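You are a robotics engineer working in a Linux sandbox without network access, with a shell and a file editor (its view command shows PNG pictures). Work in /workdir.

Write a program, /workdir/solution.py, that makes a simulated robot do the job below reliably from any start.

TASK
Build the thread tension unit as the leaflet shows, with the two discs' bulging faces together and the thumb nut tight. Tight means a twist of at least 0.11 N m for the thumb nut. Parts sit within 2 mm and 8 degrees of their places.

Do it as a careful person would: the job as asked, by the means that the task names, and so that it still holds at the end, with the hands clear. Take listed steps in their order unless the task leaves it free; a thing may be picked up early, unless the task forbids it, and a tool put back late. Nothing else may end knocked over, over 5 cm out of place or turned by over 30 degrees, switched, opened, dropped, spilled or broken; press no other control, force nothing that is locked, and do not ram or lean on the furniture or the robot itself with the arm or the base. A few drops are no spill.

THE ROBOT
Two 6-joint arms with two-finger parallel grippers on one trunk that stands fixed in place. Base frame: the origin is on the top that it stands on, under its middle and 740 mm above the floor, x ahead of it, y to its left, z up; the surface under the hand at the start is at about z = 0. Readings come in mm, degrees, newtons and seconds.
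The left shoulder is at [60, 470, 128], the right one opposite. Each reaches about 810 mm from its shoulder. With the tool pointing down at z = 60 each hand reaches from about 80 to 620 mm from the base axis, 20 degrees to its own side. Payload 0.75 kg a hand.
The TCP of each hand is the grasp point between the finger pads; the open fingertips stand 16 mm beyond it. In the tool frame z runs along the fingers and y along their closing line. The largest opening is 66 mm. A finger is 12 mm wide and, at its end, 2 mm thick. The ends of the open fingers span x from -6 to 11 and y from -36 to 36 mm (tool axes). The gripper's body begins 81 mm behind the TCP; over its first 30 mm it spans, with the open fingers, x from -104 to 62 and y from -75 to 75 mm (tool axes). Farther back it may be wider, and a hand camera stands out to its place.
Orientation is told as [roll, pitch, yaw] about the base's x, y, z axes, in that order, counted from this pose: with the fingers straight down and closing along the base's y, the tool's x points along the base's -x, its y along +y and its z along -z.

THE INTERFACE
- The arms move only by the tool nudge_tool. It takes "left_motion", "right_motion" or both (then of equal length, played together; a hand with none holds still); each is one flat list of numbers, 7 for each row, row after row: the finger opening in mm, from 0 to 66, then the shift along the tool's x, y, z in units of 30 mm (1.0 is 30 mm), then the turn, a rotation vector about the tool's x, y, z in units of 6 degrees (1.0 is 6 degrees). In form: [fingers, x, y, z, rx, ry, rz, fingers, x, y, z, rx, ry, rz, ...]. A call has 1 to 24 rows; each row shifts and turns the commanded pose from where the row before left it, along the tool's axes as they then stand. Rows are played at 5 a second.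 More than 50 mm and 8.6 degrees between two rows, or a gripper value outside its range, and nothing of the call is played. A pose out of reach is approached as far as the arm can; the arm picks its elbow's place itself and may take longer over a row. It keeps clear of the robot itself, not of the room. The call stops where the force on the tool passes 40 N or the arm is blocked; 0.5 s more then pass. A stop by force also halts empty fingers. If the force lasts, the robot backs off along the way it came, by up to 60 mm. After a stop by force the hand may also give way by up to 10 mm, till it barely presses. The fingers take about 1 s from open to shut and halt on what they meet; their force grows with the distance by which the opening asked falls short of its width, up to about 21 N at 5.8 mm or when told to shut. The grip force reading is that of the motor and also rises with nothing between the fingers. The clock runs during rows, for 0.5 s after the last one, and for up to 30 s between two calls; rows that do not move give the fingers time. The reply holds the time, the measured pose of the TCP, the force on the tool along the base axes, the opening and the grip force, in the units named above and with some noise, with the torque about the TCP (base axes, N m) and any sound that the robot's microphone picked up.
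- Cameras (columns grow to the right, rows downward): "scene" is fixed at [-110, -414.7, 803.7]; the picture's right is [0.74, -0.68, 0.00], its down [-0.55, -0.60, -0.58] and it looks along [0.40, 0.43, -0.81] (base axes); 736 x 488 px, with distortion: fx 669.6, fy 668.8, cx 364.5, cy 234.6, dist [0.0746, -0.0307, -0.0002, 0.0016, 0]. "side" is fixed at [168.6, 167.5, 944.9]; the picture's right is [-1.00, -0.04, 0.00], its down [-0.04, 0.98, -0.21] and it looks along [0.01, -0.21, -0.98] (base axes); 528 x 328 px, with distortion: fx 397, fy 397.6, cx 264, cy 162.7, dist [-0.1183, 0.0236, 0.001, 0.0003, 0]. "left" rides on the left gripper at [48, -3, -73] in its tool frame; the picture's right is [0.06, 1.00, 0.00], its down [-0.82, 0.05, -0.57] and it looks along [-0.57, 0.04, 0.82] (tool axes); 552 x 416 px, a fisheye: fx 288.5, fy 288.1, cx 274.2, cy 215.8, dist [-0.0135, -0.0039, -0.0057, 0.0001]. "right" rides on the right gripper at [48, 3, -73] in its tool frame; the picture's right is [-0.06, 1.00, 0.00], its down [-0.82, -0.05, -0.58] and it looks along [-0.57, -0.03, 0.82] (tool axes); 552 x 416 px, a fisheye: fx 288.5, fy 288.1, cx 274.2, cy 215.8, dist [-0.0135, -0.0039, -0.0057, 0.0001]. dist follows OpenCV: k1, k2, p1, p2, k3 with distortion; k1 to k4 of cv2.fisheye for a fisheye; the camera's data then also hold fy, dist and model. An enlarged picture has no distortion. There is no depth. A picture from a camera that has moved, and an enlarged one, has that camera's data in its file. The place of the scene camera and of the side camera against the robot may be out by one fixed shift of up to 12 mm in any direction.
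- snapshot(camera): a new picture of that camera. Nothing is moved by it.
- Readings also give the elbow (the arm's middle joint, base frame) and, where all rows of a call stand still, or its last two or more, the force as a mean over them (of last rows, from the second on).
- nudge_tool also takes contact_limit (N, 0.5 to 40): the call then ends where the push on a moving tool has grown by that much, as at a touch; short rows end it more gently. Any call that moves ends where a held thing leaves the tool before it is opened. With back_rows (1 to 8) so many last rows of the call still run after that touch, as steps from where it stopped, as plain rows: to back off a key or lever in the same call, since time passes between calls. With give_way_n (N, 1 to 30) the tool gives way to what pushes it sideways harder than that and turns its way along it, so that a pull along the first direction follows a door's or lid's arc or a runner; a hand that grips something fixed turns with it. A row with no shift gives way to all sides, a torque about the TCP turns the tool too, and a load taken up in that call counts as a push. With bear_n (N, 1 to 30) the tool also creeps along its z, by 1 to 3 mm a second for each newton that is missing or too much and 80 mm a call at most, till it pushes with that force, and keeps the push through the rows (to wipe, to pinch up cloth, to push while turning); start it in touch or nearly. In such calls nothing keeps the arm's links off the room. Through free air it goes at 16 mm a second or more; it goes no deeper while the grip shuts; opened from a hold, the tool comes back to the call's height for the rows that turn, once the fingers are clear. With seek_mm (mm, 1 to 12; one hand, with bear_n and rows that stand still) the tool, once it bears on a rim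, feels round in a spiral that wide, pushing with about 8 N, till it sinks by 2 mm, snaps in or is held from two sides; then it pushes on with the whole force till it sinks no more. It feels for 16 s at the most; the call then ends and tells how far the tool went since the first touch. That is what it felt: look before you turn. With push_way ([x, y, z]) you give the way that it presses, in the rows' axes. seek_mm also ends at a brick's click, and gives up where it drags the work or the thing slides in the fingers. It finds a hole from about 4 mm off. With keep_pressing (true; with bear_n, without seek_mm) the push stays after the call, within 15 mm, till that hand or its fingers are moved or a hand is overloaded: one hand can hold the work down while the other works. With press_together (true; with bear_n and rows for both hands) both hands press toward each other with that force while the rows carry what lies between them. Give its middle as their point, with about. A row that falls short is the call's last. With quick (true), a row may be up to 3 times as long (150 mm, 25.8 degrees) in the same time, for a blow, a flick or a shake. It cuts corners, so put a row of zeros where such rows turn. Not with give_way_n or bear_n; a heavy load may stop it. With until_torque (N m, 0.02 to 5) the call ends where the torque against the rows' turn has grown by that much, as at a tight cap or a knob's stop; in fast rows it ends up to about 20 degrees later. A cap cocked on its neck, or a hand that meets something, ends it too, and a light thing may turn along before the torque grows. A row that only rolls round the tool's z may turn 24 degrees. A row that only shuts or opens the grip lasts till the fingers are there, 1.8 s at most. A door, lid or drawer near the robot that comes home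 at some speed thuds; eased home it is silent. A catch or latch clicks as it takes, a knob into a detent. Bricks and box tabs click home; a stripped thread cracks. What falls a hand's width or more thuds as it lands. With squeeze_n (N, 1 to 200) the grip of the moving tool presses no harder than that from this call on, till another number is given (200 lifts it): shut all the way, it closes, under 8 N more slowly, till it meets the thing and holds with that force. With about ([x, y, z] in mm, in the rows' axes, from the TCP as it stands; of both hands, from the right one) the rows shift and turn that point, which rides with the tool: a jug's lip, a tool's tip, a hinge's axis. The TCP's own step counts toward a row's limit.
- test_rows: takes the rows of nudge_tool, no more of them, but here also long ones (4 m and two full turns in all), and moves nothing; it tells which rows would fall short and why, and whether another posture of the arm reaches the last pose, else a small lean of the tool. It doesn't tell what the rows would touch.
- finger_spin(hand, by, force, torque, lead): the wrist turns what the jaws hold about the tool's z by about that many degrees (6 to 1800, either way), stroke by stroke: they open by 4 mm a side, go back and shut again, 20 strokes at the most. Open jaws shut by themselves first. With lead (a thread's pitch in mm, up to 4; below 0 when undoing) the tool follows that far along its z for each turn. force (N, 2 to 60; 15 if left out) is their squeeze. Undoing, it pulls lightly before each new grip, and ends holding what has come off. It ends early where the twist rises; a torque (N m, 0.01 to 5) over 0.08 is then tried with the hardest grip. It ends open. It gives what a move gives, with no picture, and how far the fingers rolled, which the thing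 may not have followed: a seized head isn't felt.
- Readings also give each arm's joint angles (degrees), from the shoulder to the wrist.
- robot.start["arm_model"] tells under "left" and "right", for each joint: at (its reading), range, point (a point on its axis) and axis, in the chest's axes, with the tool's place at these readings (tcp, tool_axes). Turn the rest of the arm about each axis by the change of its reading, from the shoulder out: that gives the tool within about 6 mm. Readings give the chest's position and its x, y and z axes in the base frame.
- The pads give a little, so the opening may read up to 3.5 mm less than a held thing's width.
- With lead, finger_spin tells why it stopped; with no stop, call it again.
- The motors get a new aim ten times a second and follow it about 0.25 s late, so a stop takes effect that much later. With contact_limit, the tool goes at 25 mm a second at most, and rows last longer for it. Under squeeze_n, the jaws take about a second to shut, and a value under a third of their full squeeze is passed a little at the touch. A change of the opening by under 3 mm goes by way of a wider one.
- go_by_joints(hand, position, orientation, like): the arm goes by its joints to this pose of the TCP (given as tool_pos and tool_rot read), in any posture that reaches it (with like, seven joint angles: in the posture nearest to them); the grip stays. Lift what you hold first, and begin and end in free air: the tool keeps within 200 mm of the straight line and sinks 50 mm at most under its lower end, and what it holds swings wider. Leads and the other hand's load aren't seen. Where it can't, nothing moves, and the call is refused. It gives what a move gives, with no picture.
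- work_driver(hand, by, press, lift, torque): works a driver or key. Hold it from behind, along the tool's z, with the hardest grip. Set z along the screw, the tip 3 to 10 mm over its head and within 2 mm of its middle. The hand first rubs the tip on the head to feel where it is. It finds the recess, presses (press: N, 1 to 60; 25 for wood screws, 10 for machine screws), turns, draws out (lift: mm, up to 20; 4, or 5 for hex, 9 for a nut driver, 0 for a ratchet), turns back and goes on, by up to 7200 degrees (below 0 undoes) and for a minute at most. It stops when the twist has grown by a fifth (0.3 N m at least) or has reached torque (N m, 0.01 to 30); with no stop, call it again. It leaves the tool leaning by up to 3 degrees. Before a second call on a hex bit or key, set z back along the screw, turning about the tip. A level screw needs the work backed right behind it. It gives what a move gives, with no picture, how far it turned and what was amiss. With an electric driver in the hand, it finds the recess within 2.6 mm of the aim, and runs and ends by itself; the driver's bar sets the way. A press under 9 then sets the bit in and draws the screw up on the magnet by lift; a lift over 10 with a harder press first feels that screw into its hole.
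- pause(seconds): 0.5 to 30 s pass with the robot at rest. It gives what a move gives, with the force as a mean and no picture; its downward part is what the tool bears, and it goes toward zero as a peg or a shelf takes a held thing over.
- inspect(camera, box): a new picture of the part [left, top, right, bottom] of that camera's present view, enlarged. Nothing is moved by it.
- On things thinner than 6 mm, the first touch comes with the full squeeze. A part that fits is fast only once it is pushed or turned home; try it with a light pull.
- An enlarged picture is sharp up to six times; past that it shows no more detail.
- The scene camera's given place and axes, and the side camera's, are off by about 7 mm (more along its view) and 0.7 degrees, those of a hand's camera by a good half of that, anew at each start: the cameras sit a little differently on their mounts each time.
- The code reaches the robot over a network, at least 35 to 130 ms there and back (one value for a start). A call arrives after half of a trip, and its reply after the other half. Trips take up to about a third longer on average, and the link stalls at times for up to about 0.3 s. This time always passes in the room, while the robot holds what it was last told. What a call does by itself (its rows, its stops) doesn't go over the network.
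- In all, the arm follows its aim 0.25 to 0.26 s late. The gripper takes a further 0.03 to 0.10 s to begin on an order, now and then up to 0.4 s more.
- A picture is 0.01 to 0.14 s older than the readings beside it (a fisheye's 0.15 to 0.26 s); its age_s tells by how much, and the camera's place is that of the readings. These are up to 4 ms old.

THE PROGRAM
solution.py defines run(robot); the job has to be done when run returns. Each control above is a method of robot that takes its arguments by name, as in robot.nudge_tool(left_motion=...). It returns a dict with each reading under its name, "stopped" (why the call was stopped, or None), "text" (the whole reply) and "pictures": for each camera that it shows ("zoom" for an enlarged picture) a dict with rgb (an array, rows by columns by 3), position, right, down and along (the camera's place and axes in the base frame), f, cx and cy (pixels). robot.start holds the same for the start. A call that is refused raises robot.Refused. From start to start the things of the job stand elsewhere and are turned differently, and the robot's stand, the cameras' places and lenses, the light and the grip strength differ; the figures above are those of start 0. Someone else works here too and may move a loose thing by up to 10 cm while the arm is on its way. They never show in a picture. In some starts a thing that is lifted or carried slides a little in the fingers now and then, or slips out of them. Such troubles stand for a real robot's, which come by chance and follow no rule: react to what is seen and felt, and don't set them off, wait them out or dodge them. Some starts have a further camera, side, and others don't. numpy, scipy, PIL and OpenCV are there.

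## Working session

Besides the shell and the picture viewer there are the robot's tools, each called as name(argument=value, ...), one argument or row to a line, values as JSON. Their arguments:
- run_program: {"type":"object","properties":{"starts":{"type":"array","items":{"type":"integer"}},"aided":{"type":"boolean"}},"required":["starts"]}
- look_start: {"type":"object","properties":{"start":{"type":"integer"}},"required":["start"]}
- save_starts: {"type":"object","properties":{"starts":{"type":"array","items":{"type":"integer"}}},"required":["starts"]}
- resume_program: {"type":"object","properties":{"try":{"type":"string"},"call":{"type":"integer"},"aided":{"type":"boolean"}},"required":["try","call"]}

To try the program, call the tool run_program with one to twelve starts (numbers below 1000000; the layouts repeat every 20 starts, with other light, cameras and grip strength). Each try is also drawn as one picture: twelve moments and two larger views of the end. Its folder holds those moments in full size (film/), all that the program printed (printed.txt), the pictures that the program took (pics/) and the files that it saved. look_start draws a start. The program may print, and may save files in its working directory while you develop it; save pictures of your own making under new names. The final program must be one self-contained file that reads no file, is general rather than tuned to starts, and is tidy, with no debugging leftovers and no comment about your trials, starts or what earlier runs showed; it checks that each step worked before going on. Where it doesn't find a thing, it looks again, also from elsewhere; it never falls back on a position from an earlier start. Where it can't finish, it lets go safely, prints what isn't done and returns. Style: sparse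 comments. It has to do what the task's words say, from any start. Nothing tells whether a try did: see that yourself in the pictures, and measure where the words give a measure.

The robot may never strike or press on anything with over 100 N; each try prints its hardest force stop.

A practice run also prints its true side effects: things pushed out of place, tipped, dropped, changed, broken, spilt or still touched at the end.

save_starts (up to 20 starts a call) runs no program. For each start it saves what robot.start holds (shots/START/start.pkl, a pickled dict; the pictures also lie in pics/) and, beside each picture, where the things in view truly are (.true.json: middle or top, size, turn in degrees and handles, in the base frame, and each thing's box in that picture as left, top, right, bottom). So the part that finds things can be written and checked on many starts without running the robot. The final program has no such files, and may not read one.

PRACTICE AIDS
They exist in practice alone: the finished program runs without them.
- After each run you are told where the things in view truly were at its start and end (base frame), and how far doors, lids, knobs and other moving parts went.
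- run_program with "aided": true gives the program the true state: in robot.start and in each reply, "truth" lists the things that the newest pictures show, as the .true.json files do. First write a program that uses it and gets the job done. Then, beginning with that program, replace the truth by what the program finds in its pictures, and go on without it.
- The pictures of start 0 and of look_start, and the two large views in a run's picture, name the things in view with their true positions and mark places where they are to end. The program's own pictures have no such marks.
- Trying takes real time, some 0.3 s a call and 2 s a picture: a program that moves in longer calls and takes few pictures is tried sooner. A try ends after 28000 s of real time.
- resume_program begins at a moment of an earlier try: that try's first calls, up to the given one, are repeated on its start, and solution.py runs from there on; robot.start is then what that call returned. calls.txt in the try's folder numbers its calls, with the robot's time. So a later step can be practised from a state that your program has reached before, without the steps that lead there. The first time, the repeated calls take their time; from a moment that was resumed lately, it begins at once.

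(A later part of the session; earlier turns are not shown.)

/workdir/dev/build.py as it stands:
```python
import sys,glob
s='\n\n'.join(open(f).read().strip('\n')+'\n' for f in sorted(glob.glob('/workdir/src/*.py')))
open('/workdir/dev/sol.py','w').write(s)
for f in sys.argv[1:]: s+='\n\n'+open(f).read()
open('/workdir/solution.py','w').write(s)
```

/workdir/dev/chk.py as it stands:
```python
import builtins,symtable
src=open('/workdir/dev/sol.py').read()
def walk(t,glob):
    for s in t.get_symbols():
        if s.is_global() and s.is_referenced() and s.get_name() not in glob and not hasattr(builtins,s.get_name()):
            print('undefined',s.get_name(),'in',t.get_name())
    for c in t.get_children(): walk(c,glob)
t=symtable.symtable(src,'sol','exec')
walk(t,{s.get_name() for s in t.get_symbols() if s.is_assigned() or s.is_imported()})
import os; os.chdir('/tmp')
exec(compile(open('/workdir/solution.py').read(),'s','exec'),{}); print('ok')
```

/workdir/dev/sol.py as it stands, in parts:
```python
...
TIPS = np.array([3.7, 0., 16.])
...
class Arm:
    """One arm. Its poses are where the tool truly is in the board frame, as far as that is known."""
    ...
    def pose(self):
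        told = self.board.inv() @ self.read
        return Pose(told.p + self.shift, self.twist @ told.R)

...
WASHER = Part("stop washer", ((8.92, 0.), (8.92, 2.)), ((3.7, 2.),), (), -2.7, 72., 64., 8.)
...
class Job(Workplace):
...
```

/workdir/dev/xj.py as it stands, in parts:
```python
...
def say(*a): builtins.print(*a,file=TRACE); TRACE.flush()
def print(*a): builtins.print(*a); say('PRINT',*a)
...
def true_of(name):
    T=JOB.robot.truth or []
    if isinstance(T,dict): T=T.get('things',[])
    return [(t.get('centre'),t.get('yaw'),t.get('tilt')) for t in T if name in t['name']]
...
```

```bash
cd /workdir; ls runs/028_start100 runs/028_start100/pics | head -20; ls runs/028_start100/pics | wc -l; head -5 runs/028_start105/calls.txt | cut -c1-400; grep -n -i "stop" runs/028_start105/calls.txt | cut -c1-200 | head
```

```text
runs/028_start100:
calls.txt
film
film.png
pics
printed.txt
solution.py

runs/028_start100/pics:
000_left.json
000_left.png
000_right.json
000_right.png
000_scene.json
000_scene.png
000_side.json
000_side.png
004_scene.json
004_scene.png
005_zoom.json
776
1 3.4 s nudge_tool
2 6.0 s nudge_tool
3 6.1 s snapshot
4 6.8 s inspect
5 7.2 s inspect
```

View /workdir/runs/028_start105/film.png

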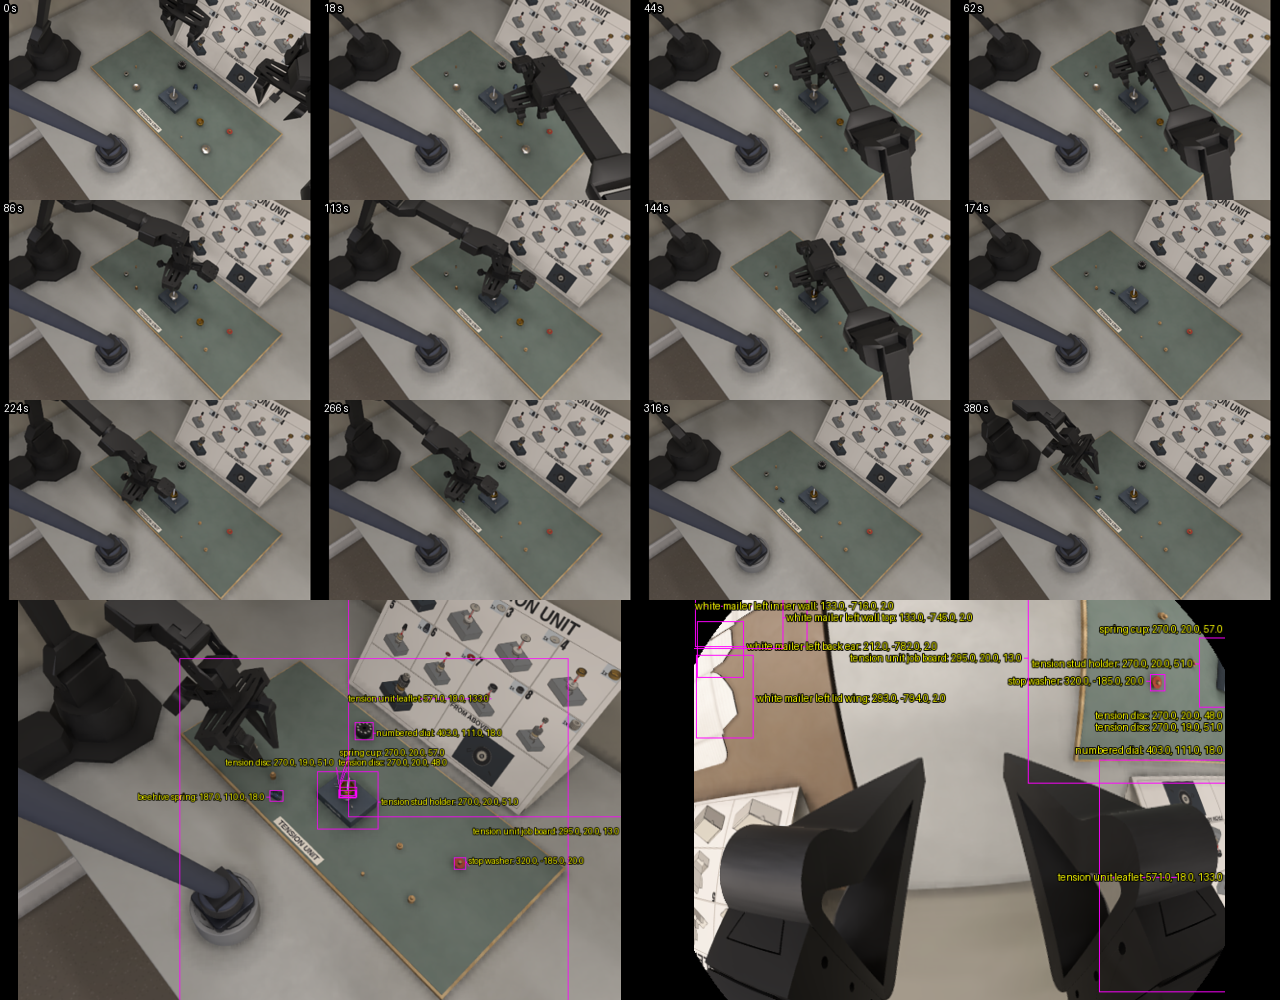

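```bash
cd /workdir && awk '$2>140' runs/028_start105/calls.txt | awk '{printf "%s:%s:%s ", $1,$2,substr($4,1,4)}'; echo; ls runs/028_start105/pics/*.png | xargs -n1 basename | tr '\n' ' '; cat dev/mont.py; cat runs/028_start105/pics/005_zoom.json
```

```text
98:141.9:nudg 99:141.9:insp 100:144.1:nudg 101:145.5:nudg 102:147.2:nudg 103:147.3:insp 104:150.7:nudg 105:150.8:snap 106:150.9:insp 107:153.2:nudg 108:155.3:nudg 109:157.5:nudg 110:159.7:nudg 111:161.8:nudg 112:163.8:nudg 113:165.8:nudg 114:167.4:nudg 115:169.0:nudg 116:170.4:nudg 117:174.4:nudg 118:174.4:snap 119:175.0:insp 120:175.3:insp 121:175.7:insp 122:176.1:insp 123:176.4:insp 124:177.0:insp 125:177.3:insp 126:177.7:insp 127:178.1:insp 128:178.7:insp 129:179.2:insp 130:179.5:insp 131:179.9:insp 132:180.3:insp 133:180.9:insp 134:181.3:insp 135:187.2:nudg 136:187.2:snap 137:187.4:insp 138:191.3:nudg 139:191.4:snap 140:191.6:insp 141:193.8:nudg 142:194.9:nudg 143:196.9:nudg 144:198.9:nudg 145:202.7:nudg 146:202.8:snap 147:202.9:insp 148:206.2:nudg 149:207.5:nudg 150:209.3:nudg 151:209.3:insp 152:212.7:nudg 153:212.7:snap 154:212.9:insp 155:216.4:nudg 156:216.5:snap 157:216.7:insp 158:218.9:nudg 159:220.1:nudg 160:222.0:nudg 161:224.0:nudg 162:227.9:nudg 163:227.9:snap 164:228.1:insp 165:230.9:nudg 166:232.3:nudg 167:234.1:nudg 168:234.1:insp 169:237.5:nudg 170:237.6:snap 171:237.7:insp 172:241.2:nudg 173:241.3:snap 174:241.4:insp 175:243.7:nudg 176:244.8:nudg 177:246.8:nudg 178:248.8:nudg 179:252.7:nudg 180:252.7:snap 181:252.9:insp 182:256.1:nudg 183:257.5:nudg 184:259.2:nudg 185:259.3:insp 186:262.7:nudg 187:262.7:snap 188:262.9:insp 189:266.4:nudg 190:266.4:snap 191:266.6:insp 192:268.9:nudg 193:270.0:nudg 194:272.0:nudg 195:273.9:nudg 196:277.9:nudg 197:277.9:snap 198:278.1:insp 199:281.3:nudg 200:282.7:nudg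 201:284.5:nudg 202:284.5:insp 203:287.9:nudg 204:287.9:snap 205:288.1:insp 206:291.6:nudg 207:291.6:snap 208:291.9:insp 209:294.1:nudg 210:295.3:nudg 211:297.2:nudg 212:299.2:nudg 213:303.1:nudg 214:303.1:snap 215:303.3:insp 216:305.9:nudg 217:307.2:nudg 218:309.0:nudg 219:309.1:insp 220:310.2:nudg 221:312.6:nudg 222:316.4:nudg 223:316.4:snap 224:317.0:insp 225:317.4:insp 226:317.9:insp 227:318.2:insp 228:318.6:insp 229:319.3:insp 230:319.6:insp 231:320.0:insp 232:320.6:insp 233:321.0:insp 234:321.6:insp 235:322.1:insp 236:322.3:insp 237:322.7:insp 238:323.3:insp 239:323.7:insp 240:329.8:nudg 241:329.8:snap 242:330.0:insp 243:335.5:nudg 244:338.9:nudg 245:338.9:snap 246:339.1:insp 247:341.3:nudg 248:342.5:nudg 249:344.4:nudg 250:346.4:nudg 251:352.3:nudg 252:355.7:nudg 253:355.7:snap 254:355.9:insp 255:358.3:nudg 256:359.7:nudg 257:361.4:nudg 258:361.5:insp 259:364.9:nudg 260:364.9:snap 261:365.1:insp 262:370.6:nudg 263:372.1:nudg 264:373.3:nudg 265:374.4:nudg 266:375.6:nudg 267:376.8:nudg 268:377.9:nudg 269:379.6:nudg 
000_left.png 000_right.png 000_scene.png 000_side.png 004_scene.png 005_zoom.png 006_zoom.png 007_zoom.png 008_zoom.png 009_zoom.png 010_zoom.png 011_zoom.png 012_zoom.png 013_zoom.png 014_zoom.png 016_zoom.png 017_zoom.png 018_zoom.png 019_zoom.png 020_zoom.png 021_zoom.png 025_zoom.png 026_right.png 028_right.png 029_zoom.png 039_right.png 040_zoom.png 050_zoom.png 053_zoom.png 058_zoom.png 063_zoom.png 064_left.png 066_left.png 067_zoom.png 074_left.png 075_zoom.png 086_zoom.png 089_zoom.png 092_zoom.png 094_zoom.png 096_zoom.png 101_zoom.png 105_right.png 106_zoom.png 113_right.png 114_zoom.png 116_zoom.png 118_zoom.png 120_zoom.png 125_zoom.png 127_right.png 128_zoom.png 143_scene.png 144_zoom.png 145_zoom.png 146_zoom.png 147_zoom.png 148_zoom.png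 149_zoom.png 150_zoom.png 151_zoom.png 152_zoom.png 153_zoom.png 154_zoom.png 155_zoom.png 156_zoom.png 157_zoom.png 158_zoom.png 159_zoom.png 162_left.png 163_zoom.png 165_left.png 166_zoom.png 173_left.png 174_zoom.png 178_zoom.png 181_left.png 182_zoom.png 184_left.png 185_zoom.png 192_left.png 193_zoom.png 197_zoom.png 200_left.png 201_zoom.png 203_left.png 204_zoom.png 211_left.png 212_zoom.png 216_zoom.png 218_left.png 219_zoom.png 222_left.png 223_zoom.png 229_left.png 230_zoom.png 235_zoom.png 237_left.png 238_zoom.png 240_left.png 241_zoom.png 248_left.png 249_zoom.png 253_zoom.png 258_scene.png 259_zoom.png 260_zoom.png 261_zoom.png 262_zoom.png 263_zoom.png 264_zoom.png 265_zoom.png 266_zoom.png 267_zoom.png 268_zoom.png 269_zoom.png 270_zoom.png 271_zoom.png 272_zoom.png 273_zoom.png 274_zoom.png 276_left.png 277_zoom.png 281_left.png 282_zoom.png 290_left.png 291_zoom.png 295_zoom.png 297_left.png 298_zoom.png import sys
from PIL import Image, ImageDraw
def mont(fs,out,cols=3,w=None):
    ims=[Image.open(f).convert('RGB') for f in fs]
    if w: ims=[im.resize((w,int(im.height*w/im.width)),Image.LANCZOS) for im in ims]
    cw=max(i.width for i in ims); ch=max(i.height for i in ims); rows=(len(ims)+cols-1)//cols
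    W=Image.new('RGB',(cw*cols,ch*rows))
    for i,im in enumerate(ims):
        W.paste(im,((i%cols)*cw,(i//cols)*ch)); ImageDraw.Draw(W).text(((i%cols)*cw+3,(i//cols)*ch+3),fs[i].split('/')[-1],fill=(255,255,0))
    W.save(out)
if __name__=='__main__':
    mont(sys.argv[4:],sys.argv[1],int(sys.argv[2]),int(sys.argv[3]))
{"position": [-115.7, -320.8, 820.1], "right": [0.7372, -0.6757, 0.0], "down": [-0.5647, -0.6162, -0.549], "along": [0.3709, 0.4047, -0.8358], "f": 2507.6, "cx": 227.9, "cy": 218.7, "age_s": 0.099}
```

```bash
cd /workdir/runs/028_start105/pics && python3 /workdir/dev/mont.py /workdir/v/a.png 4 380 127_right.png 128_zoom.png 162_left.png 163_zoom.png 166_zoom.png 174_zoom.png 178_zoom.png 182_zoom.png 185_zoom.png 193_zoom.png 197_zoom.png 201_zoom.png
```

```text
(no output)
```

View /workdir/v/a.png

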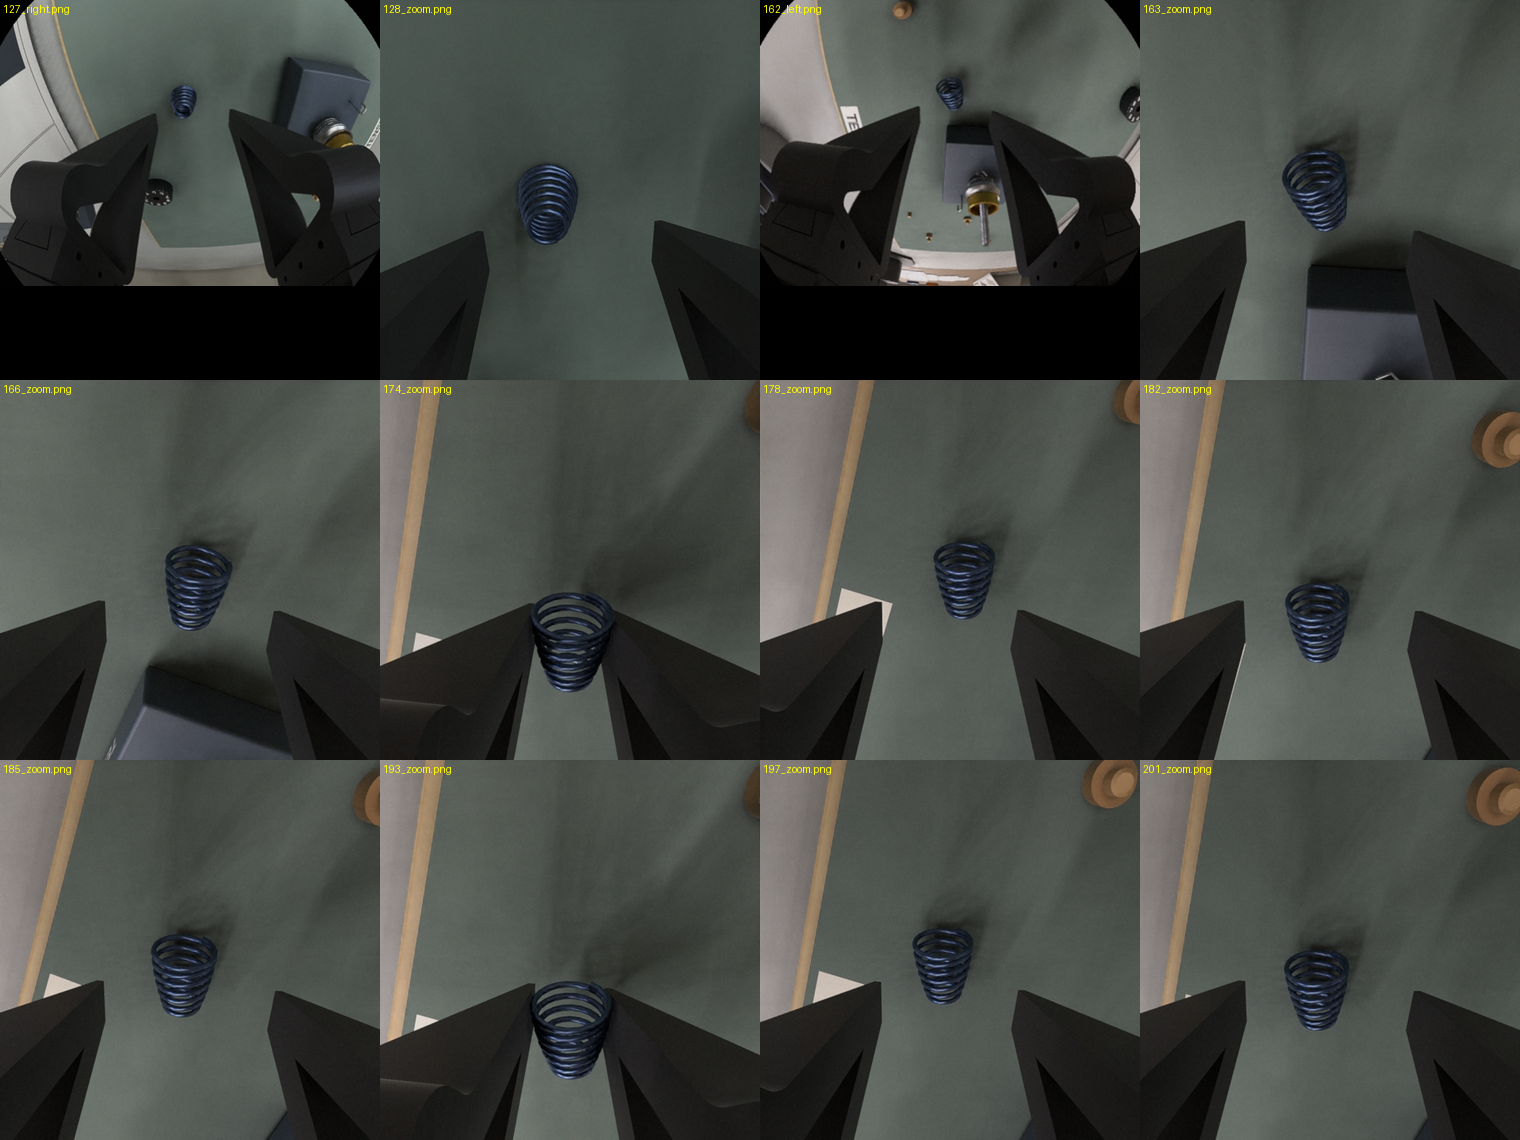

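```bash
cd /workdir/runs/028_start100/pics && ls *.png | tr '\n' ' ' | cut -c1-2600; cat ../printed.txt
```

```text
000_left.png 000_right.png 000_scene.png 000_side.png 004_scene.png 005_zoom.png 006_zoom.png 007_zoom.png 008_zoom.png 009_zoom.png 010_zoom.png 011_zoom.png 012_zoom.png 013_zoom.png 015_zoom.png 016_zoom.png 017_zoom.png 018_zoom.png 019_zoom.png 023_zoom.png 024_right.png 026_right.png 027_zoom.png 034_right.png 035_zoom.png 039_zoom.png 041_zoom.png 044_zoom.png 049_zoom.png 054_zoom.png 055_left.png 057_left.png 058_zoom.png 065_left.png 066_zoom.png 071_zoom.png 073_zoom.png 078_zoom.png 082_right.png 084_zoom.png 090_right.png 091_zoom.png 094_zoom.png 096_zoom.png 098_zoom.png 103_zoom.png 107_left.png 108_zoom.png 113_scene.png 114_zoom.png 115_zoom.png 116_zoom.png 117_zoom.png 118_zoom.png 119_zoom.png 120_zoom.png 121_zoom.png 122_zoom.png 123_zoom.png 124_zoom.png 125_zoom.png 126_zoom.png 127_zoom.png 128_side.png 129_zoom.png 130_zoom.png 132_zoom.png 133_zoom.png 134_zoom.png 135_zoom.png 136_zoom.png 137_zoom.png 138_zoom.png 139_zoom.png 140_zoom.png 141_zoom.png 142_zoom.png 143_zoom.png 144_zoom.png 145_zoom.png 146_zoom.png 147_zoom.png 148_zoom.png 149_zoom.png 153_left.png 154_zoom.png 161_left.png 162_zoom.png 168_scene.png 169_zoom.png 170_zoom.png 171_zoom.png 172_zoom.png 173_zoom.png 174_zoom.png 175_zoom.png 176_zoom.png 177_zoom.png 178_zoom.png 179_zoom.png 180_zoom.png 181_zoom.png 182_zoom.png 186_left.png 187_zoom.png 190_left.png 191_zoom.png 200_left.png 201_zoom.png 205_zoom.png 208_left.png 209_zoom.png 211_left.png 212_zoom.png 219_left.png 220_zoom.png 224_zoom.png 226_left.png 227_zoom.png 230_left.png 231_zoom.png 237_left.png 238_zoom.png 243_zoom.png 245_left.png 246_zoom.png 248_left.png 249_zoom.png 256_left.png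 257_zoom.png 261_zoom.png 264_left.png 265_zoom.png 267_left.png 268_zoom.png 274_left.png 275_zoom.png 280_zoom.png 284_scene.png 285_zoom.png 286_zoom.png 287_zoom.png 288_zoom.png 289_zoom.png 290_zoom.png 291_zoom.png 292_zoom.png 293_zoom.png 294_zoom.png 295_zoom.png 296_zoom.png 297_zoom.png 298_zoom.png 300_left.png 301_zoom.png 303_left.png 304_zoom.png 311_left.png 312_zoom.png 316_zoom.png 319_left.png 320_zoom.png 322_left.png 323_zoom.png 329_left.png 330_zoom.png 335_zoom.png 337_left.png 338_zoom.png 340_left.png 341_zoom.png 347_left.png 348_zoom.png 353_zoom.png 355_left.png 356_zoom.png 358_left.png 359_zoom.png 366_left.png 367_zoom.png 371_zoom.png 373_left.png 374_zoom.png 376_left.png 377_zoom.png 384_left.png 385_zoom.png 389_zoom.png 393_scene.png 394_zoom.png 395_zoom.png 396_zoom.png 397_zoom.png 398_zoom.png 399_zoom.png 400_zoom.png 401_zoom.png 402_zoom.png 403_zoom.png 4
Once more, as the spring is not where it was seen.
Once more, as the left arm was stopped.
Once more, as the spring could not be taken up.
Once more, as the spring could not be taken up.
Once more, as the spring could not be taken up.
Once more, as the spring could not be taken up.
Once more, as the spring could not be taken up.
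Stopped, as the spring could not be taken up.
Not done: fitting the spring, fitting the stop washer, fitting the dial, fitting the thumb nut.
```

View /workdir/runs/028_start100/film.png

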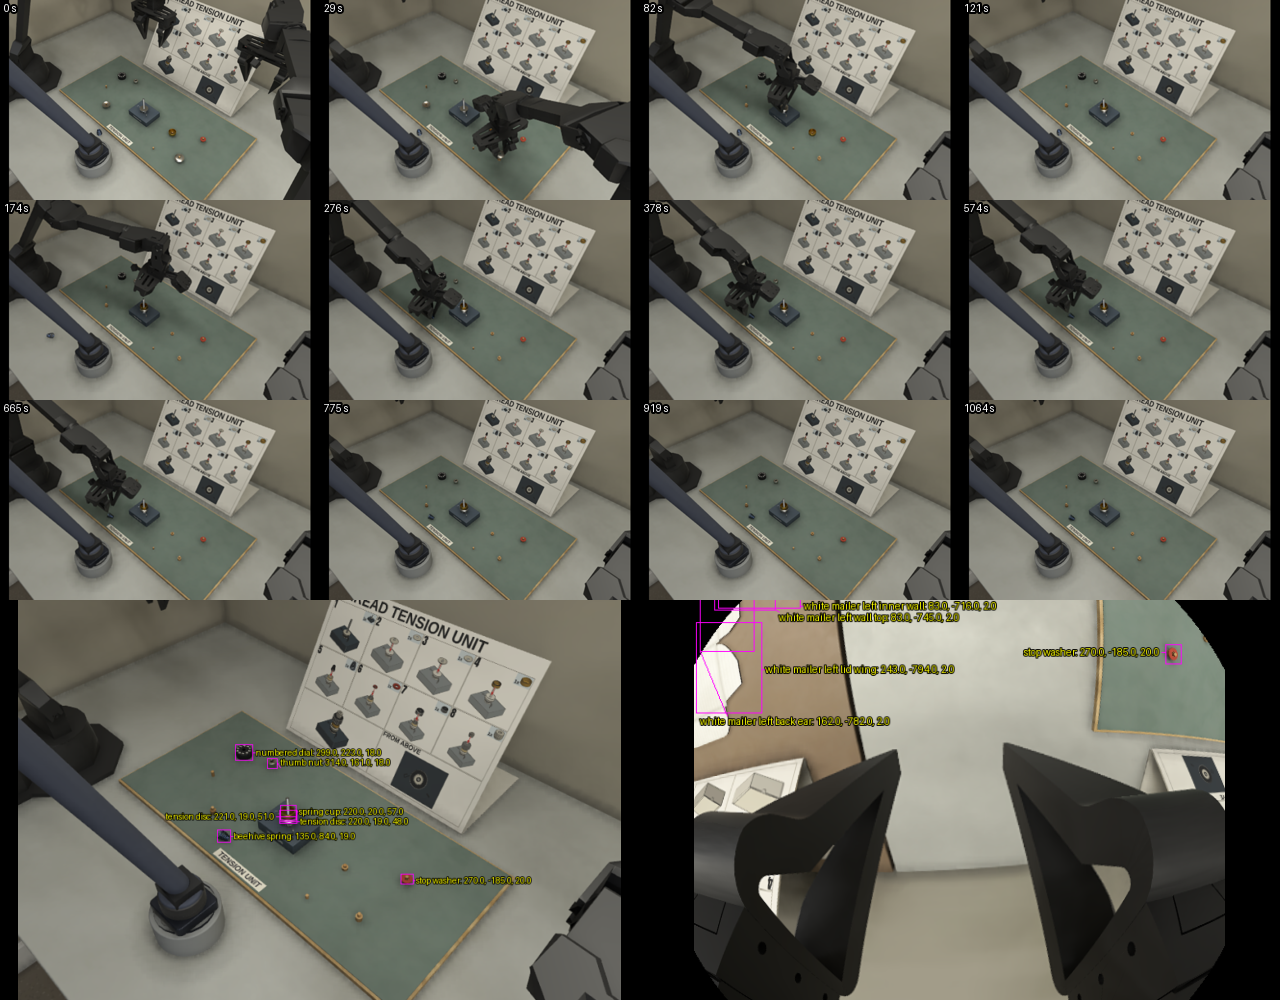

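```bash
cd /workdir/runs/028_start100/pics && python3 /workdir/dev/mont.py /workdir/v/a.png 4 380 108_zoom.png 153_left.png 154_zoom.png 161_left.png 162_zoom.png 187_zoom.png 191_zoom.png 201_zoom.png 205_zoom.png 212_zoom.png 220_zoom.png 224_zoom.png; awk '$2>120 && $2<200' ../calls.txt | awk '{printf "%s:%s:%s ", $1,$2,substr($4,1,4)}'
```

```text
86:120.6:nudg 87:126.0:nudg 88:126.0:snap 89:126.2:insp 90:127.4:nudg 91:130.2:nudg 92:133.9:nudg 93:134.0:snap 94:134.5:insp 95:134.8:insp 96:135.4:insp 97:135.8:insp 98:136.2:insp 99:136.7:insp 100:137.0:insp 101:137.4:insp 102:138.0:insp 103:138.2:insp 104:138.5:insp 105:138.9:insp 106:139.5:insp 107:140.2:insp 108:140.5:snap 109:141.0:insp 110:141.9:insp 111:142.3:insp 112:142.7:insp 113:142.9:insp 114:143.6:insp 115:143.8:insp 116:144.1:insp 117:144.4:insp 118:144.9:insp 119:145.3:insp 120:145.6:insp 121:145.9:insp 122:146.4:insp 123:146.7:insp 124:147.2:insp 125:147.4:insp 126:148.1:insp 127:148.9:insp 128:149.3:insp 129:155.0:nudg 130:157.9:nudg 131:158.0:snap 132:158.1:insp 133:160.3:nudg 134:162.3:nudg 135:164.2:nudg 136:169.7:nudg 137:170.8:nudg 138:170.9:snap 139:171.1:insp 140:173.9:nudg 141:175.9:nudg 142:177.5:nudg 143:181.2:nudg 144:181.3:snap 145:181.8:insp 146:182.2:insp 147:182.8:insp 148:183.2:insp 149:183.9:insp 150:184.3:insp 151:184.7:insp 152:185.1:insp 153:185.8:insp 154:186.1:insp 155:186.4:insp 156:186.8:insp 157:187.5:insp 158:188.2:insp 159:194.0:nudg 160:196.1:nudg 161:196.2:snap 162:196.3:insp 
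```

View /workdir/v/a.png

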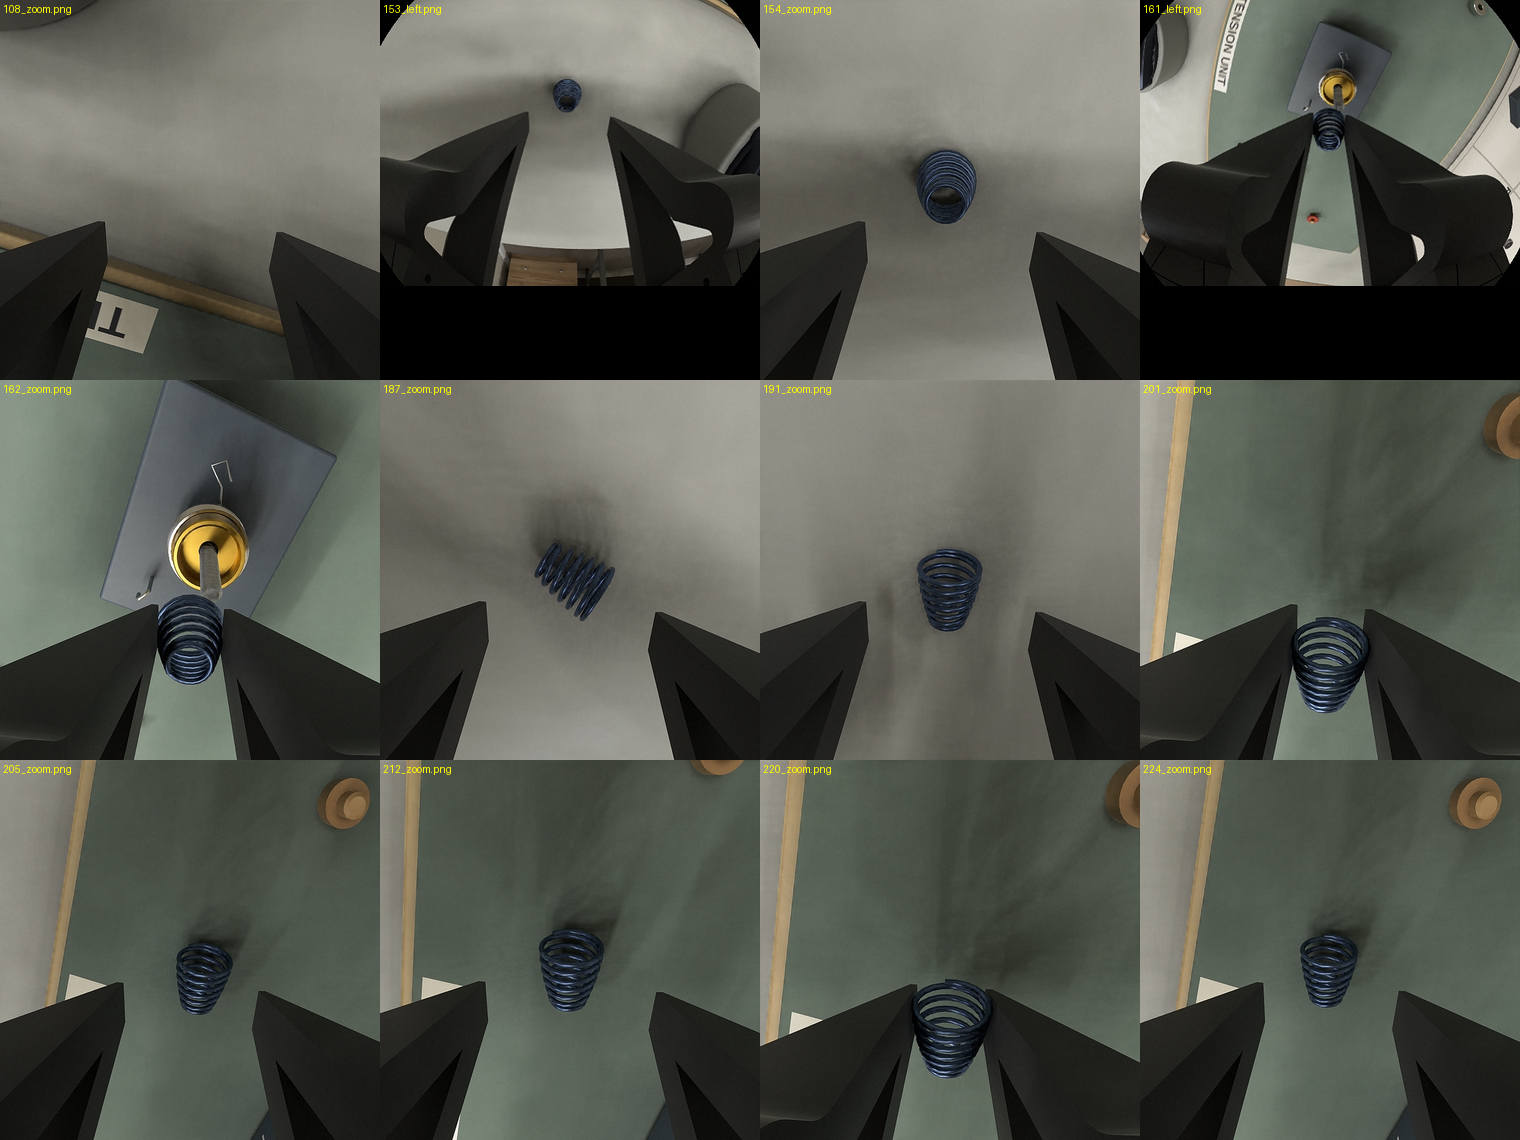

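```bash
cd /workdir && cat > dev/xs.py <<'E'
class Enough(Exception): pass
_send=Arm.send
def send(A,rows,aim,**o):
    r=_send(A,rows,aim,**o)
    if CTX['part']=='spring':
        L=A.robot.last; say('      call',A.robot.n,'t',L['t'],'rows',len(rows),'op',L[A.side+'_opening'],'gf',L[A.side+'_grip_force'],'F',L[A.side+'_wrist_force'],'tips',A.pose@TIPS,'true',true_of('spring'))
        if A.stopped: say(L['text'][:1500])
    return r
Arm.send=send
_rec=Job.recover
def recover(J,part):
    if J.carrier is not None: raise Enough()
    _rec(J,part)
Job.recover=recover
_m2=Job.mount
def mount2(J,part):
    if part is WASHER: raise Enough()
    return _m2(J,part)
Job.mount=mount2
E
python3 dev/build.py dev/xj.py dev/xs.py && python3 dev/chk.py; for d in runs/024_* runs/025_*; do echo $d $(awk '/^== spring t/,/^== stop/' $d/trace.txt | grep -E "slide miss|held" | head -3 | sed -E 's/.*op ([0-9.]+).*/op \1/; s/.*held (\[[^]]*\]).*/\1/' | tr '\n' ' '); done
```

```text
ok
runs/024_start40 op 38.5 op 15.4 [-0.83 -0.01 4.46]
runs/024_start47 op 38.5 op 15.5 [ 8.13 -0.23 -6.61]
runs/024_start48 op 15.4 [-1.82 0.36 4.87] [-1.86 0.4 4.93]
runs/024_start50 op 15.2 [-1.61 -0.21 5.31] [-1.72 -0.21 5.52]
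runs/024_start52 op 14.8 [ 0.38 -0.02 4.48] [0.24 0. 4.74]
runs/024_start54 op 14.8 [-1.47 0.04 5.24] [-1.45 0.04 5.3 ]
runs/024_start55
runs/024_start56 op 15.4 [-2.08 0.19 4.17] [-1.92 0.18 3.97]
runs/024_start57 op 15.1 [-1. 0.31 4.16] [0.15 0.39 4.63]
runs/024_start58 op 15.1 [-2.84 0.48 5.11] [-2.74 0.46 4.92]
runs/025_start41 op 14.8 [-1.64 0.05 4.45] [-1.67 0.04 4.55]
runs/025_start43 op 15.4 [-1.19 -0.24 4.27] [-0.92 -0.17 4.24]
runs/025_start44 op 15.2 [-2.51 0.29 4.35] [-2.37 0.29 4.14]
runs/025_start45 op 15.0 [-1.71 0.03 4.88] [-2.3 0.02 5.28]
runs/025_start46 op 15.1 [-1.56 0.04 4.85] [-1.58 0. 4.89]
runs/025_start49 op 15.0 [-2.51 0.17 4.53] [-2.56 0.17 4.63]
runs/025_start51 op 15.2 [-2.79 0.32 3.58] [-2.63 0.3 3.32]
runs/025_start53 op 14.5 [-0.08 0.08 4.77] [-0.34 0.12 5.25]
runs/025_start59 op 15.5 [-3.77 0.36 3.94] [-4.5 -0.07 3.98]
runs/025_start75 op 15.2 [-2.11 0.02 4.48] [-2.1 0.05 4.47]
```

run_program(
  starts=[100,105],
  aided=true,
)

```text
start 100: the program ran to its end; ended at 166 s after 116 calls; force stops 0; side effects: none; picture: runs/029_start100/film.png
truly, at the start (base frame, mm): tension disc middle [170.0, -175.0, 21.0], turned -90.0 degrees; tension disc middle [160.0, 145.0, 21.0], turned -90.0 degrees; spring cup middle [225.0, -100.0, 21.0], turned -90.0 degrees; beehive spring middle [74.0, 76.0, 9.0], turned -147.0 degrees; stop washer middle [270.0, -185.0, 20.0], turned -90.0 degrees; numbered dial middle [299.0, 223.0, 18.0], turned 26.0 degrees; thumb nut middle [314.0, 161.0, 18.0], turned 36.0 degrees; tension unit leaflet middle [515.0, 20.0, 133.0], turned -90.0 degrees; tension stud holder middle [220.0, 20.0, 51.0], turned -90.0 degrees; tension unit job board middle [245.0, 20.0, 13.0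], turned -90.0 degrees
truly, at the end (base frame, mm): tension disc middle [220.0, 20.0, 47.0], turned -95.0 degrees; tension disc middle [220.0, 20.0, 50.0], turned -85.0 degrees; spring cup middle [220.0, 20.0, 56.0], turned -78.0 degrees; beehive spring middle [219.0, 20.0, 63.0], turned 127.0 degrees; stop washer middle [270.0, -185.0, 20.0], turned -90.0 degrees; numbered dial middle [299.0, 223.0, 18.0], turned 26.0 degrees; thumb nut middle [314.0, 161.0, 18.0], turned 36.0 degrees; tension stud holder middle [220.0, 20.0, 51.0], turned -90.0 degrees; tension unit job board middle [245.0, 20.0, 13.0], turned -90.0 degrees; tension unit leaflet middle [515.0, 20.0, 133.0], turned -90.0 degrees; white mailer left lid wing middle [243.0, -794.0, 2.0], turned to 0.0 degrees (shut 90.0, open 0.0); white mailer left inner wall middle [83.0, -716.0, 2.0], turned to 0.0 degrees (shut 90.0, open 0.0); white mailer left back ear middle [162.0, -782.0, 2.0], turned to 0.0 degrees (shut 90.0, open 0.0); white mailer left wall top middle [83.0, -745.0, 2.0], turned to 0.0 degrees (shut 90.0, open 0.0)
truly, parts that move: white mailer left lid wing turns from 90 (shut) to 0 (open) degrees: 0 at the start, 0 to 0 on the way, 0 at the end; white mailer left inner wall turns from 90 (shut) to 0 (open) degrees: 0 at the start, 0 to 0 on the way, 0 at the end; white mailer left back ear turns from 90 (shut) to 0 (open) degrees: 0 at the start, 0 to 0 on the way, 0 at the end; white mailer left wall top turns from 90 (shut) to 0 (open) degrees: 0 at the start, 0 to 0 on the way, 0 at the end
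(most recent call last):
  File "solution.py", line 1637, in run
    try: _run(Spy(robot))
         ~~~~^^^^^^^^^^^^
  File "solution.py", line 1546, in run
    step()
    ~~~~^^
  File "solution.py", line 1524, in build
    self.mount(part)
    ~~~~~~~~~~^^^^^^
  File "solution.py", line 1659, in mount2
    if part is WASHER: raise Enough()
                       ^^^^^^^^^^^^^^
<run_path>.Enough

left 3 pics 53 t 166 real 249

start 105: the program ran to its end; ended at 180 s after 124 calls; force stops 0; side effects: none; picture: runs/029_start105/film.png
truly, at the start (base frame, mm): tension disc middle [220.0, -175.0, 21.0], turned -90.0 degrees; tension disc middle [210.0, 145.0, 21.0], turned -90.0 degrees; spring cup middle [275.0, -100.0, 21.0], turned -90.0 degrees; beehive spring middle [368.0, 8.0, 20.0], turned -154.0 degrees; stop washer middle [320.0, -185.0, 20.0], turned -90.0 degrees; numbered dial middle [403.0, 111.0, 18.0], turned 1.0 degrees; thumb nut middle [221.0, 216.0, 18.0], turned -156.0 degrees; tension stud holder middle [270.0, 20.0, 51.0], turned -90.0 degrees; tension unit job board middle [295.0, 20.0, 13.0], turned -90.0 degrees; tension unit leaflet middle [571.0, 18.0, 133.0], turned -90.0 degrees
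truly, at the end (base frame, mm): tension disc middle [270.0, 20.0, 47.0], turned -80.0 degrees; tension disc middle [270.0, 20.0, 50.0], turned -97.0 degrees; spring cup middle [270.0, 20.0, 56.0], turned -82.0 degrees; beehive spring middle [270.0, 20.0, 63.0], turned -173.0 degrees; stop washer middle [320.0, -185.0, 20.0], turned -90.0 degrees; numbered dial middle [403.0, 111.0, 18.0], turned 1.0 degrees; thumb nut middle [221.0, 216.0, 18.0], turned -156.0 degrees; tension stud holder middle [270.0, 20.0, 51.0], turned -90.0 degrees; tension unit job board middle [295.0, 20.0, 13.0], turned -90.0 degrees; tension unit leaflet middle [571.0, 18.0, 133.0], turned -90.0 degrees
truly, parts that move: white mailer left inner wall turns from 90 (shut) to 0 (open) degrees: 0 at the start, 0 to 0 on the way, 0 at the end; white mailer left lid wing turns from 90 (shut) to 0 (open) degrees: 0 at the start, 0 to 0 on the way, 0 at the end; white mailer left outer wall turns from 90 (shut) to 0 (open) degrees: -0 at the start, -0 to -0 on the way, -0 at the end
(most recent call last):
  File "solution.py", line 1637, in run
    try: _run(Spy(robot))
         ~~~~^^^^^^^^^^^^
  File "solution.py", line 1546, in run
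    step()
    ~~~~^^
  File "solution.py", line 1524, in build
    self.mount(part)
    ~~~~~~~~~~^^^^^^
  File "solution.py", line 1659, in mount2
    if part is WASHER: raise Enough()
                       ^^^^^^^^^^^^^^
<run_path>.Enough

left 3 pics 52 t 180 real 261
```

```bash
cd /workdir && awk '/^== spring t/,/^== stop/' runs/029_start100/trace.txt | cut -c1-260 | head -30; cat > solution.py <<'E'
def run(robot):
    s=robot.start
    print(s.get('stopped')); print([l for l in s['text'].split('\n') if not l.startswith(('truth','chest')) and 'joint' not in l and 'elbow' not in l])
    for side in ('left','right'):
        r=robot.inspect(camera=side,box=[196,90,356,250])
    print([t for t in r.get('truth') or [] if 'spring' in t['name'] and 'bee' in t['name']])
E
```

```text
== spring t 117.1 call 86 at [-144.26   56.77    0.  ]
   plan left roll 103 lean -12 True room 5
  > hover call 86 t 117
      call 87 t 121.7 rows 18 op 37.7 gf 0.1 F [-5.3, 1.6, -4.4] tips [ 106.18 -494.17  229.7 ] true [([220.0, 20.0, 57.0], -78.0, 0), ([74.0, 76.0, 9.0], -147.0, 0)]
      call 88 t 127.1 rows 24 op 38.6 gf 0.0 F [0.6, -2.9, 3.2] tips [-143.84   55.58   28.99] true [([220.0, 20.0, 57.0], -78.0, 0), ([74.0, 76.0, 9.0], -147.0, 0)]
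    land [ 1.04 -0.96 -0.35]
    sight 0.24 n28 shift [-2.78  1.71  0.55] [-1.62  0.5   0.73] sd [0.67 0.96 1.56 0.45 0.46 0.23]
  > recognise call 90 t 127
    fit#42 recognise 0.93 at [-146.1    56.18    1.58] d [0.11 0.44 1.58] tilt 0.1
  > grasp call 90 t 127
      call 91 t 129.5 rows 8 op 30.4 gf 0.1 F [0.4, -2.1, 3.8] tips [-145.84   56.92    5.26] true [([220.0, 20.0, 57.0], -78.0, 0), ([74.0, 76.0, 9.0], -147.0, 0)]
    land [0.15 0.51 0.54]
      call 92 t 131.3 rows 5 op 14.8 gf 28.5 F [-0.6, 0.6, 6.0] tips [-145.3    57.27    4.53] true [([220.0, 20.0, 57.0], -78.0, 0), ([74.0, 76.0, 9.0], -148.0, 0)]
      call 93 t 133.2 rows 7 op 14.8 gf 28.5 F [0.4, 0.4, -6.8] tips [-146.03   59.17   23.43] true [([220.0, 20.0, 57.0], -78.0, 0), ([73.0, 78.0, 28.0], -148.0, 0)]
    slide miss [-0.7  1.8 -1.1] op 14.8
  > thread call 93 t 133
  > align call 93 t 133
      call 94 t 138.4 rows 23 op 14.8 gf 29.3 F [0.9, 0.0, 3.4] tips [ -1.56  -0.1  109.49] true [([220.0, 20.0, 57.0], -78.0, 0), ([217.0, 20.0, 113.0], 126.0, 1)]
    land [-2.33 -0.89  0.2 ]
    sight 0.42 n92 shift [-3.16  1.79 -0.27] [-1.47  0.67  0.18] sd [0.43 0.34 0.45 0.13 0.17 0.19]
    fit#44 align 0.69 at [ -2.58   0.37 105.1 ] d [0.26 1.06 1.17] tilt 0.8
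    fit#44 align 0.71 at [ -2.48   0.27 104.32] d [-0.01 -0.03 -0.24] tilt 1.5
    held [-0.68  0.1   4.86] axis [0.2 0. ] true ([217.0, 20.0, 113.0], 126.0, 1) holder [([220.0, 20.0, 51.0], -90.0, 0)] off [-2.49  0.15 14.29]
    holder True [0.77 0.17] 0.1 z -0.61 [-1.49  0.69  0.18]
      call 97 t 141.4 rows 8 op 14.8 gf 29.0 F [-0.3, -1.5, 2.5] tips [ 0.65 -0.52 98.24] true [([220.0, 20.0, 57.0], -78.0, 0), ([220.0, 19.0, 102.0], 127.0, 1)]
    land [-0.1  -0.28  0.57]
    fit#45 align 0.77 at [-0.19 -0.19 93.94] d [-0.06  0.19  0.59] tilt 0.2
    held [-0.58  0.12  4.69] axis [0.2 0. ] true ([220.0, 19.0, 102.0], 127.0, 1) holder [([220.0, 20.0, 51.0], -90.0, 0)] off [-0.13 -0.31  3.53]
    holder True [1.   0.34] -0.0 z -0.58 [-1.51  0.69  0.18]
      call 99 t 143.7 rows 8 op 14.8 gf 28.9 F [0.0, -2.1, 3.1] tips [ 1.28  0.53 97.97] true [([220.0, 20.0, 57.0], -78.0, 0), ([220.0, 20.0, 102.0], 127.0, 1)]
```

resume_program(
  try="028_start105",
  call=114,
  aided=true,
)

```text
start 105: the program ran to its end; ended at 168 s after 2 calls; force stops 0; side effects: none; picture: runs/030_start105/film.png
truly, at the start (base frame, mm): tension disc middle [220.0, -175.0, 21.0], turned -90.0 degrees; tension disc middle [210.0, 145.0, 21.0], turned -90.0 degrees; spring cup middle [275.0, -100.0, 21.0], turned -90.0 degrees; beehive spring middle [368.0, 8.0, 20.0], turned -154.0 degrees; stop washer middle [320.0, -185.0, 20.0], turned -90.0 degrees; numbered dial middle [403.0, 111.0, 18.0], turned 1.0 degrees; thumb nut middle [221.0, 216.0, 18.0], turned -156.0 degrees; tension stud holder middle [270.0, 20.0, 51.0], turned -90.0 degrees; tension unit job board middle [295.0, 20.0, 13.0], turned -90.0 degrees; tension unit leaflet middle [571.0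, 18.0, 133.0], turned -90.0 degrees
truly, at the end (base frame, mm): tension disc middle [270.0, 20.0, 48.0], turned -80.0 degrees; tension disc middle [270.0, 19.0, 51.0], turned -98.0 degrees; spring cup middle [270.0, 20.0, 57.0], turned -82.0 degrees; beehive spring middle [257.0, 92.0, 19.0], turned 6.0 degrees; stop washer middle [320.0, -185.0, 20.0], turned -90.0 degrees; numbered dial middle [403.0, 111.0, 18.0], turned 1.0 degrees; thumb nut middle [221.0, 216.0, 18.0], turned -156.0 degrees; tension stud holder middle [270.0, 20.0, 51.0], turned -90.0 degrees; tension unit job board middle [295.0, 20.0, 13.0], turned -90.0 degrees; tension unit leaflet middle [571.0, 18.0, 133.0], turned -90.0 degrees
truly, parts that move: white mailer left inner wall turns from 90 (shut) to 0 (open) degrees: 0 at the start, 0 to 0 on the way, 0 at the end; white mailer left lid wing turns from 90 (shut) to 0 (open) degrees: 0 at the start, 0 to 0 on the way, 0 at the end; white mailer left outer wall turns from 90 (shut) to 0 (open) degrees: -0 at the start, -0 to -0 on the way, -0 at the end
stopped in row 6 (right hand): the held thing left the tool; the commanded pose is now the measured one
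['t: 167.4', 'left_tool_pos: [344.6, 485.5, 248.0]', 'left_tool_rot: [0.0, 3.3, -2.5]', 'left_wrist_force: [-0.4, 0.1, 0.1]', 'left_torque: [-0.01, -0.03, 0.01]', 'left_opening: 41.6', 'left_grip_force: 0.1', 'right_tool_pos: [347.8, 6.5, 137.4]', 'right_tool_rot: [0.6, -9.4, 79.9]', 'right_wrist_force: [-6.7, -11.4, -3.4]', 'right_torque: [0.17, -0.02, 0.01]', 'right_opening: 0.0', 'right_grip_force: 18.9', 'heard: thud', 'stopped in row 6 (right hand): the held thing left the tool; the commanded pose is now the measured one']
[{'name': 'beehive spring', 'centre': [259.0, 91.0, 19.0], 'size': [17.0, 17.0, 18.0], 'yaw': 12.0, 'tilt': 103, 'foot_top_z': [6.0, 31.0]}]
```

resume_program(
  try="028_start105",
  call=115,
  aided=true,
)

```text
start 105: the program ran to its end; ended at 171 s after 2 calls; force stops 0; side effects: none; picture: runs/031_start105/film.png
truly, at the start (base frame, mm): tension disc middle [220.0, -175.0, 21.0], turned -90.0 degrees; tension disc middle [210.0, 145.0, 21.0], turned -90.0 degrees; spring cup middle [275.0, -100.0, 21.0], turned -90.0 degrees; beehive spring middle [368.0, 8.0, 20.0], turned -154.0 degrees; stop washer middle [320.0, -185.0, 20.0], turned -90.0 degrees; numbered dial middle [403.0, 111.0, 18.0], turned 1.0 degrees; thumb nut middle [221.0, 216.0, 18.0], turned -156.0 degrees; tension stud holder middle [270.0, 20.0, 51.0], turned -90.0 degrees; tension unit job board middle [295.0, 20.0, 13.0], turned -90.0 degrees; tension unit leaflet middle [571.0, 18.0, 133.0], turned -90.0 degrees
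truly, at the end (base frame, mm): tension disc middle [270.0, 20.0, 47.0], turned -80.0 degrees; tension disc middle [270.0, 19.0, 50.0], turned -98.0 degrees; spring cup middle [270.0, 20.0, 56.0], turned -83.0 degrees; beehive spring middle [269.0, 20.0, 68.0], turned -172.0 degrees; numbered dial middle [403.0, 111.0, 18.0], turned 1.0 degrees; thumb nut middle [221.0, 216.0, 18.0], turned -156.0 degrees; tension stud holder middle [270.0, 20.0, 51.0], turned -90.0 degrees; tension unit job board middle [295.0, 20.0, 13.0], turned -90.0 degrees; tension unit leaflet middle [571.0, 18.0, 133.0], turned -90.0 degrees
None
['t: 170.5', 'left_tool_pos: [344.6, 485.5, 247.9]', 'left_tool_rot: [0.0, 3.3, -2.5]', 'left_wrist_force: [-0.3, 0.2, 0.1]', 'left_mean force: [-0.6, -0.2, -0.07]', 'left_torque: [0.02, 0.0, 0.03]', 'left_opening: 41.6', 'left_grip_force: 0.1', 'right_tool_pos: [268.2, 23.2, 125.7]', 'right_tool_rot: [-0.2, -11.2, 65.0]', 'right_wrist_force: [2.0, 2.7, 3.6]', 'right_mean force: [0.67, 1.97, 2.9]', 'right_torque: [-0.18, 0.13, -0.03]', 'right_opening: 29.7', 'right_grip_force: 0.1']
[{'name': 'beehive spring', 'centre': [269.0, 20.0, 68.0], 'size': [17.0, 17.0, 18.0], 'yaw': -172.0, 'tilt': 11, 'foot_top_z': [57.0, 79.0]}]
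```

```bash
cd /workdir && cat > solution.py <<'E'
def run(robot):
    s=robot.start
    def rep(r): print(r['t'],r['right_tool_pos'],r['right_opening'],r['right_grip_force'],r['stopped'],[(t['centre'],t['tilt']) for t in r.get('truth') or [] if 'bee' in t['name']])
    rep(s)
    rep(robot.inspect(camera='right',box=[216,110,336,230]))
    for k in range(6):
        z=(-1)**(k+1)
        r=robot.nudge_tool(right_motion=[0,0,0,z*1.0,0,0,0]*3+[0,0,0,0,0,0,0]*3); rep(r)
        if r['stopped']: break
        rep(robot.inspect(camera='right',box=[216,110,336,230]))
E
```

```text
(no output)
```

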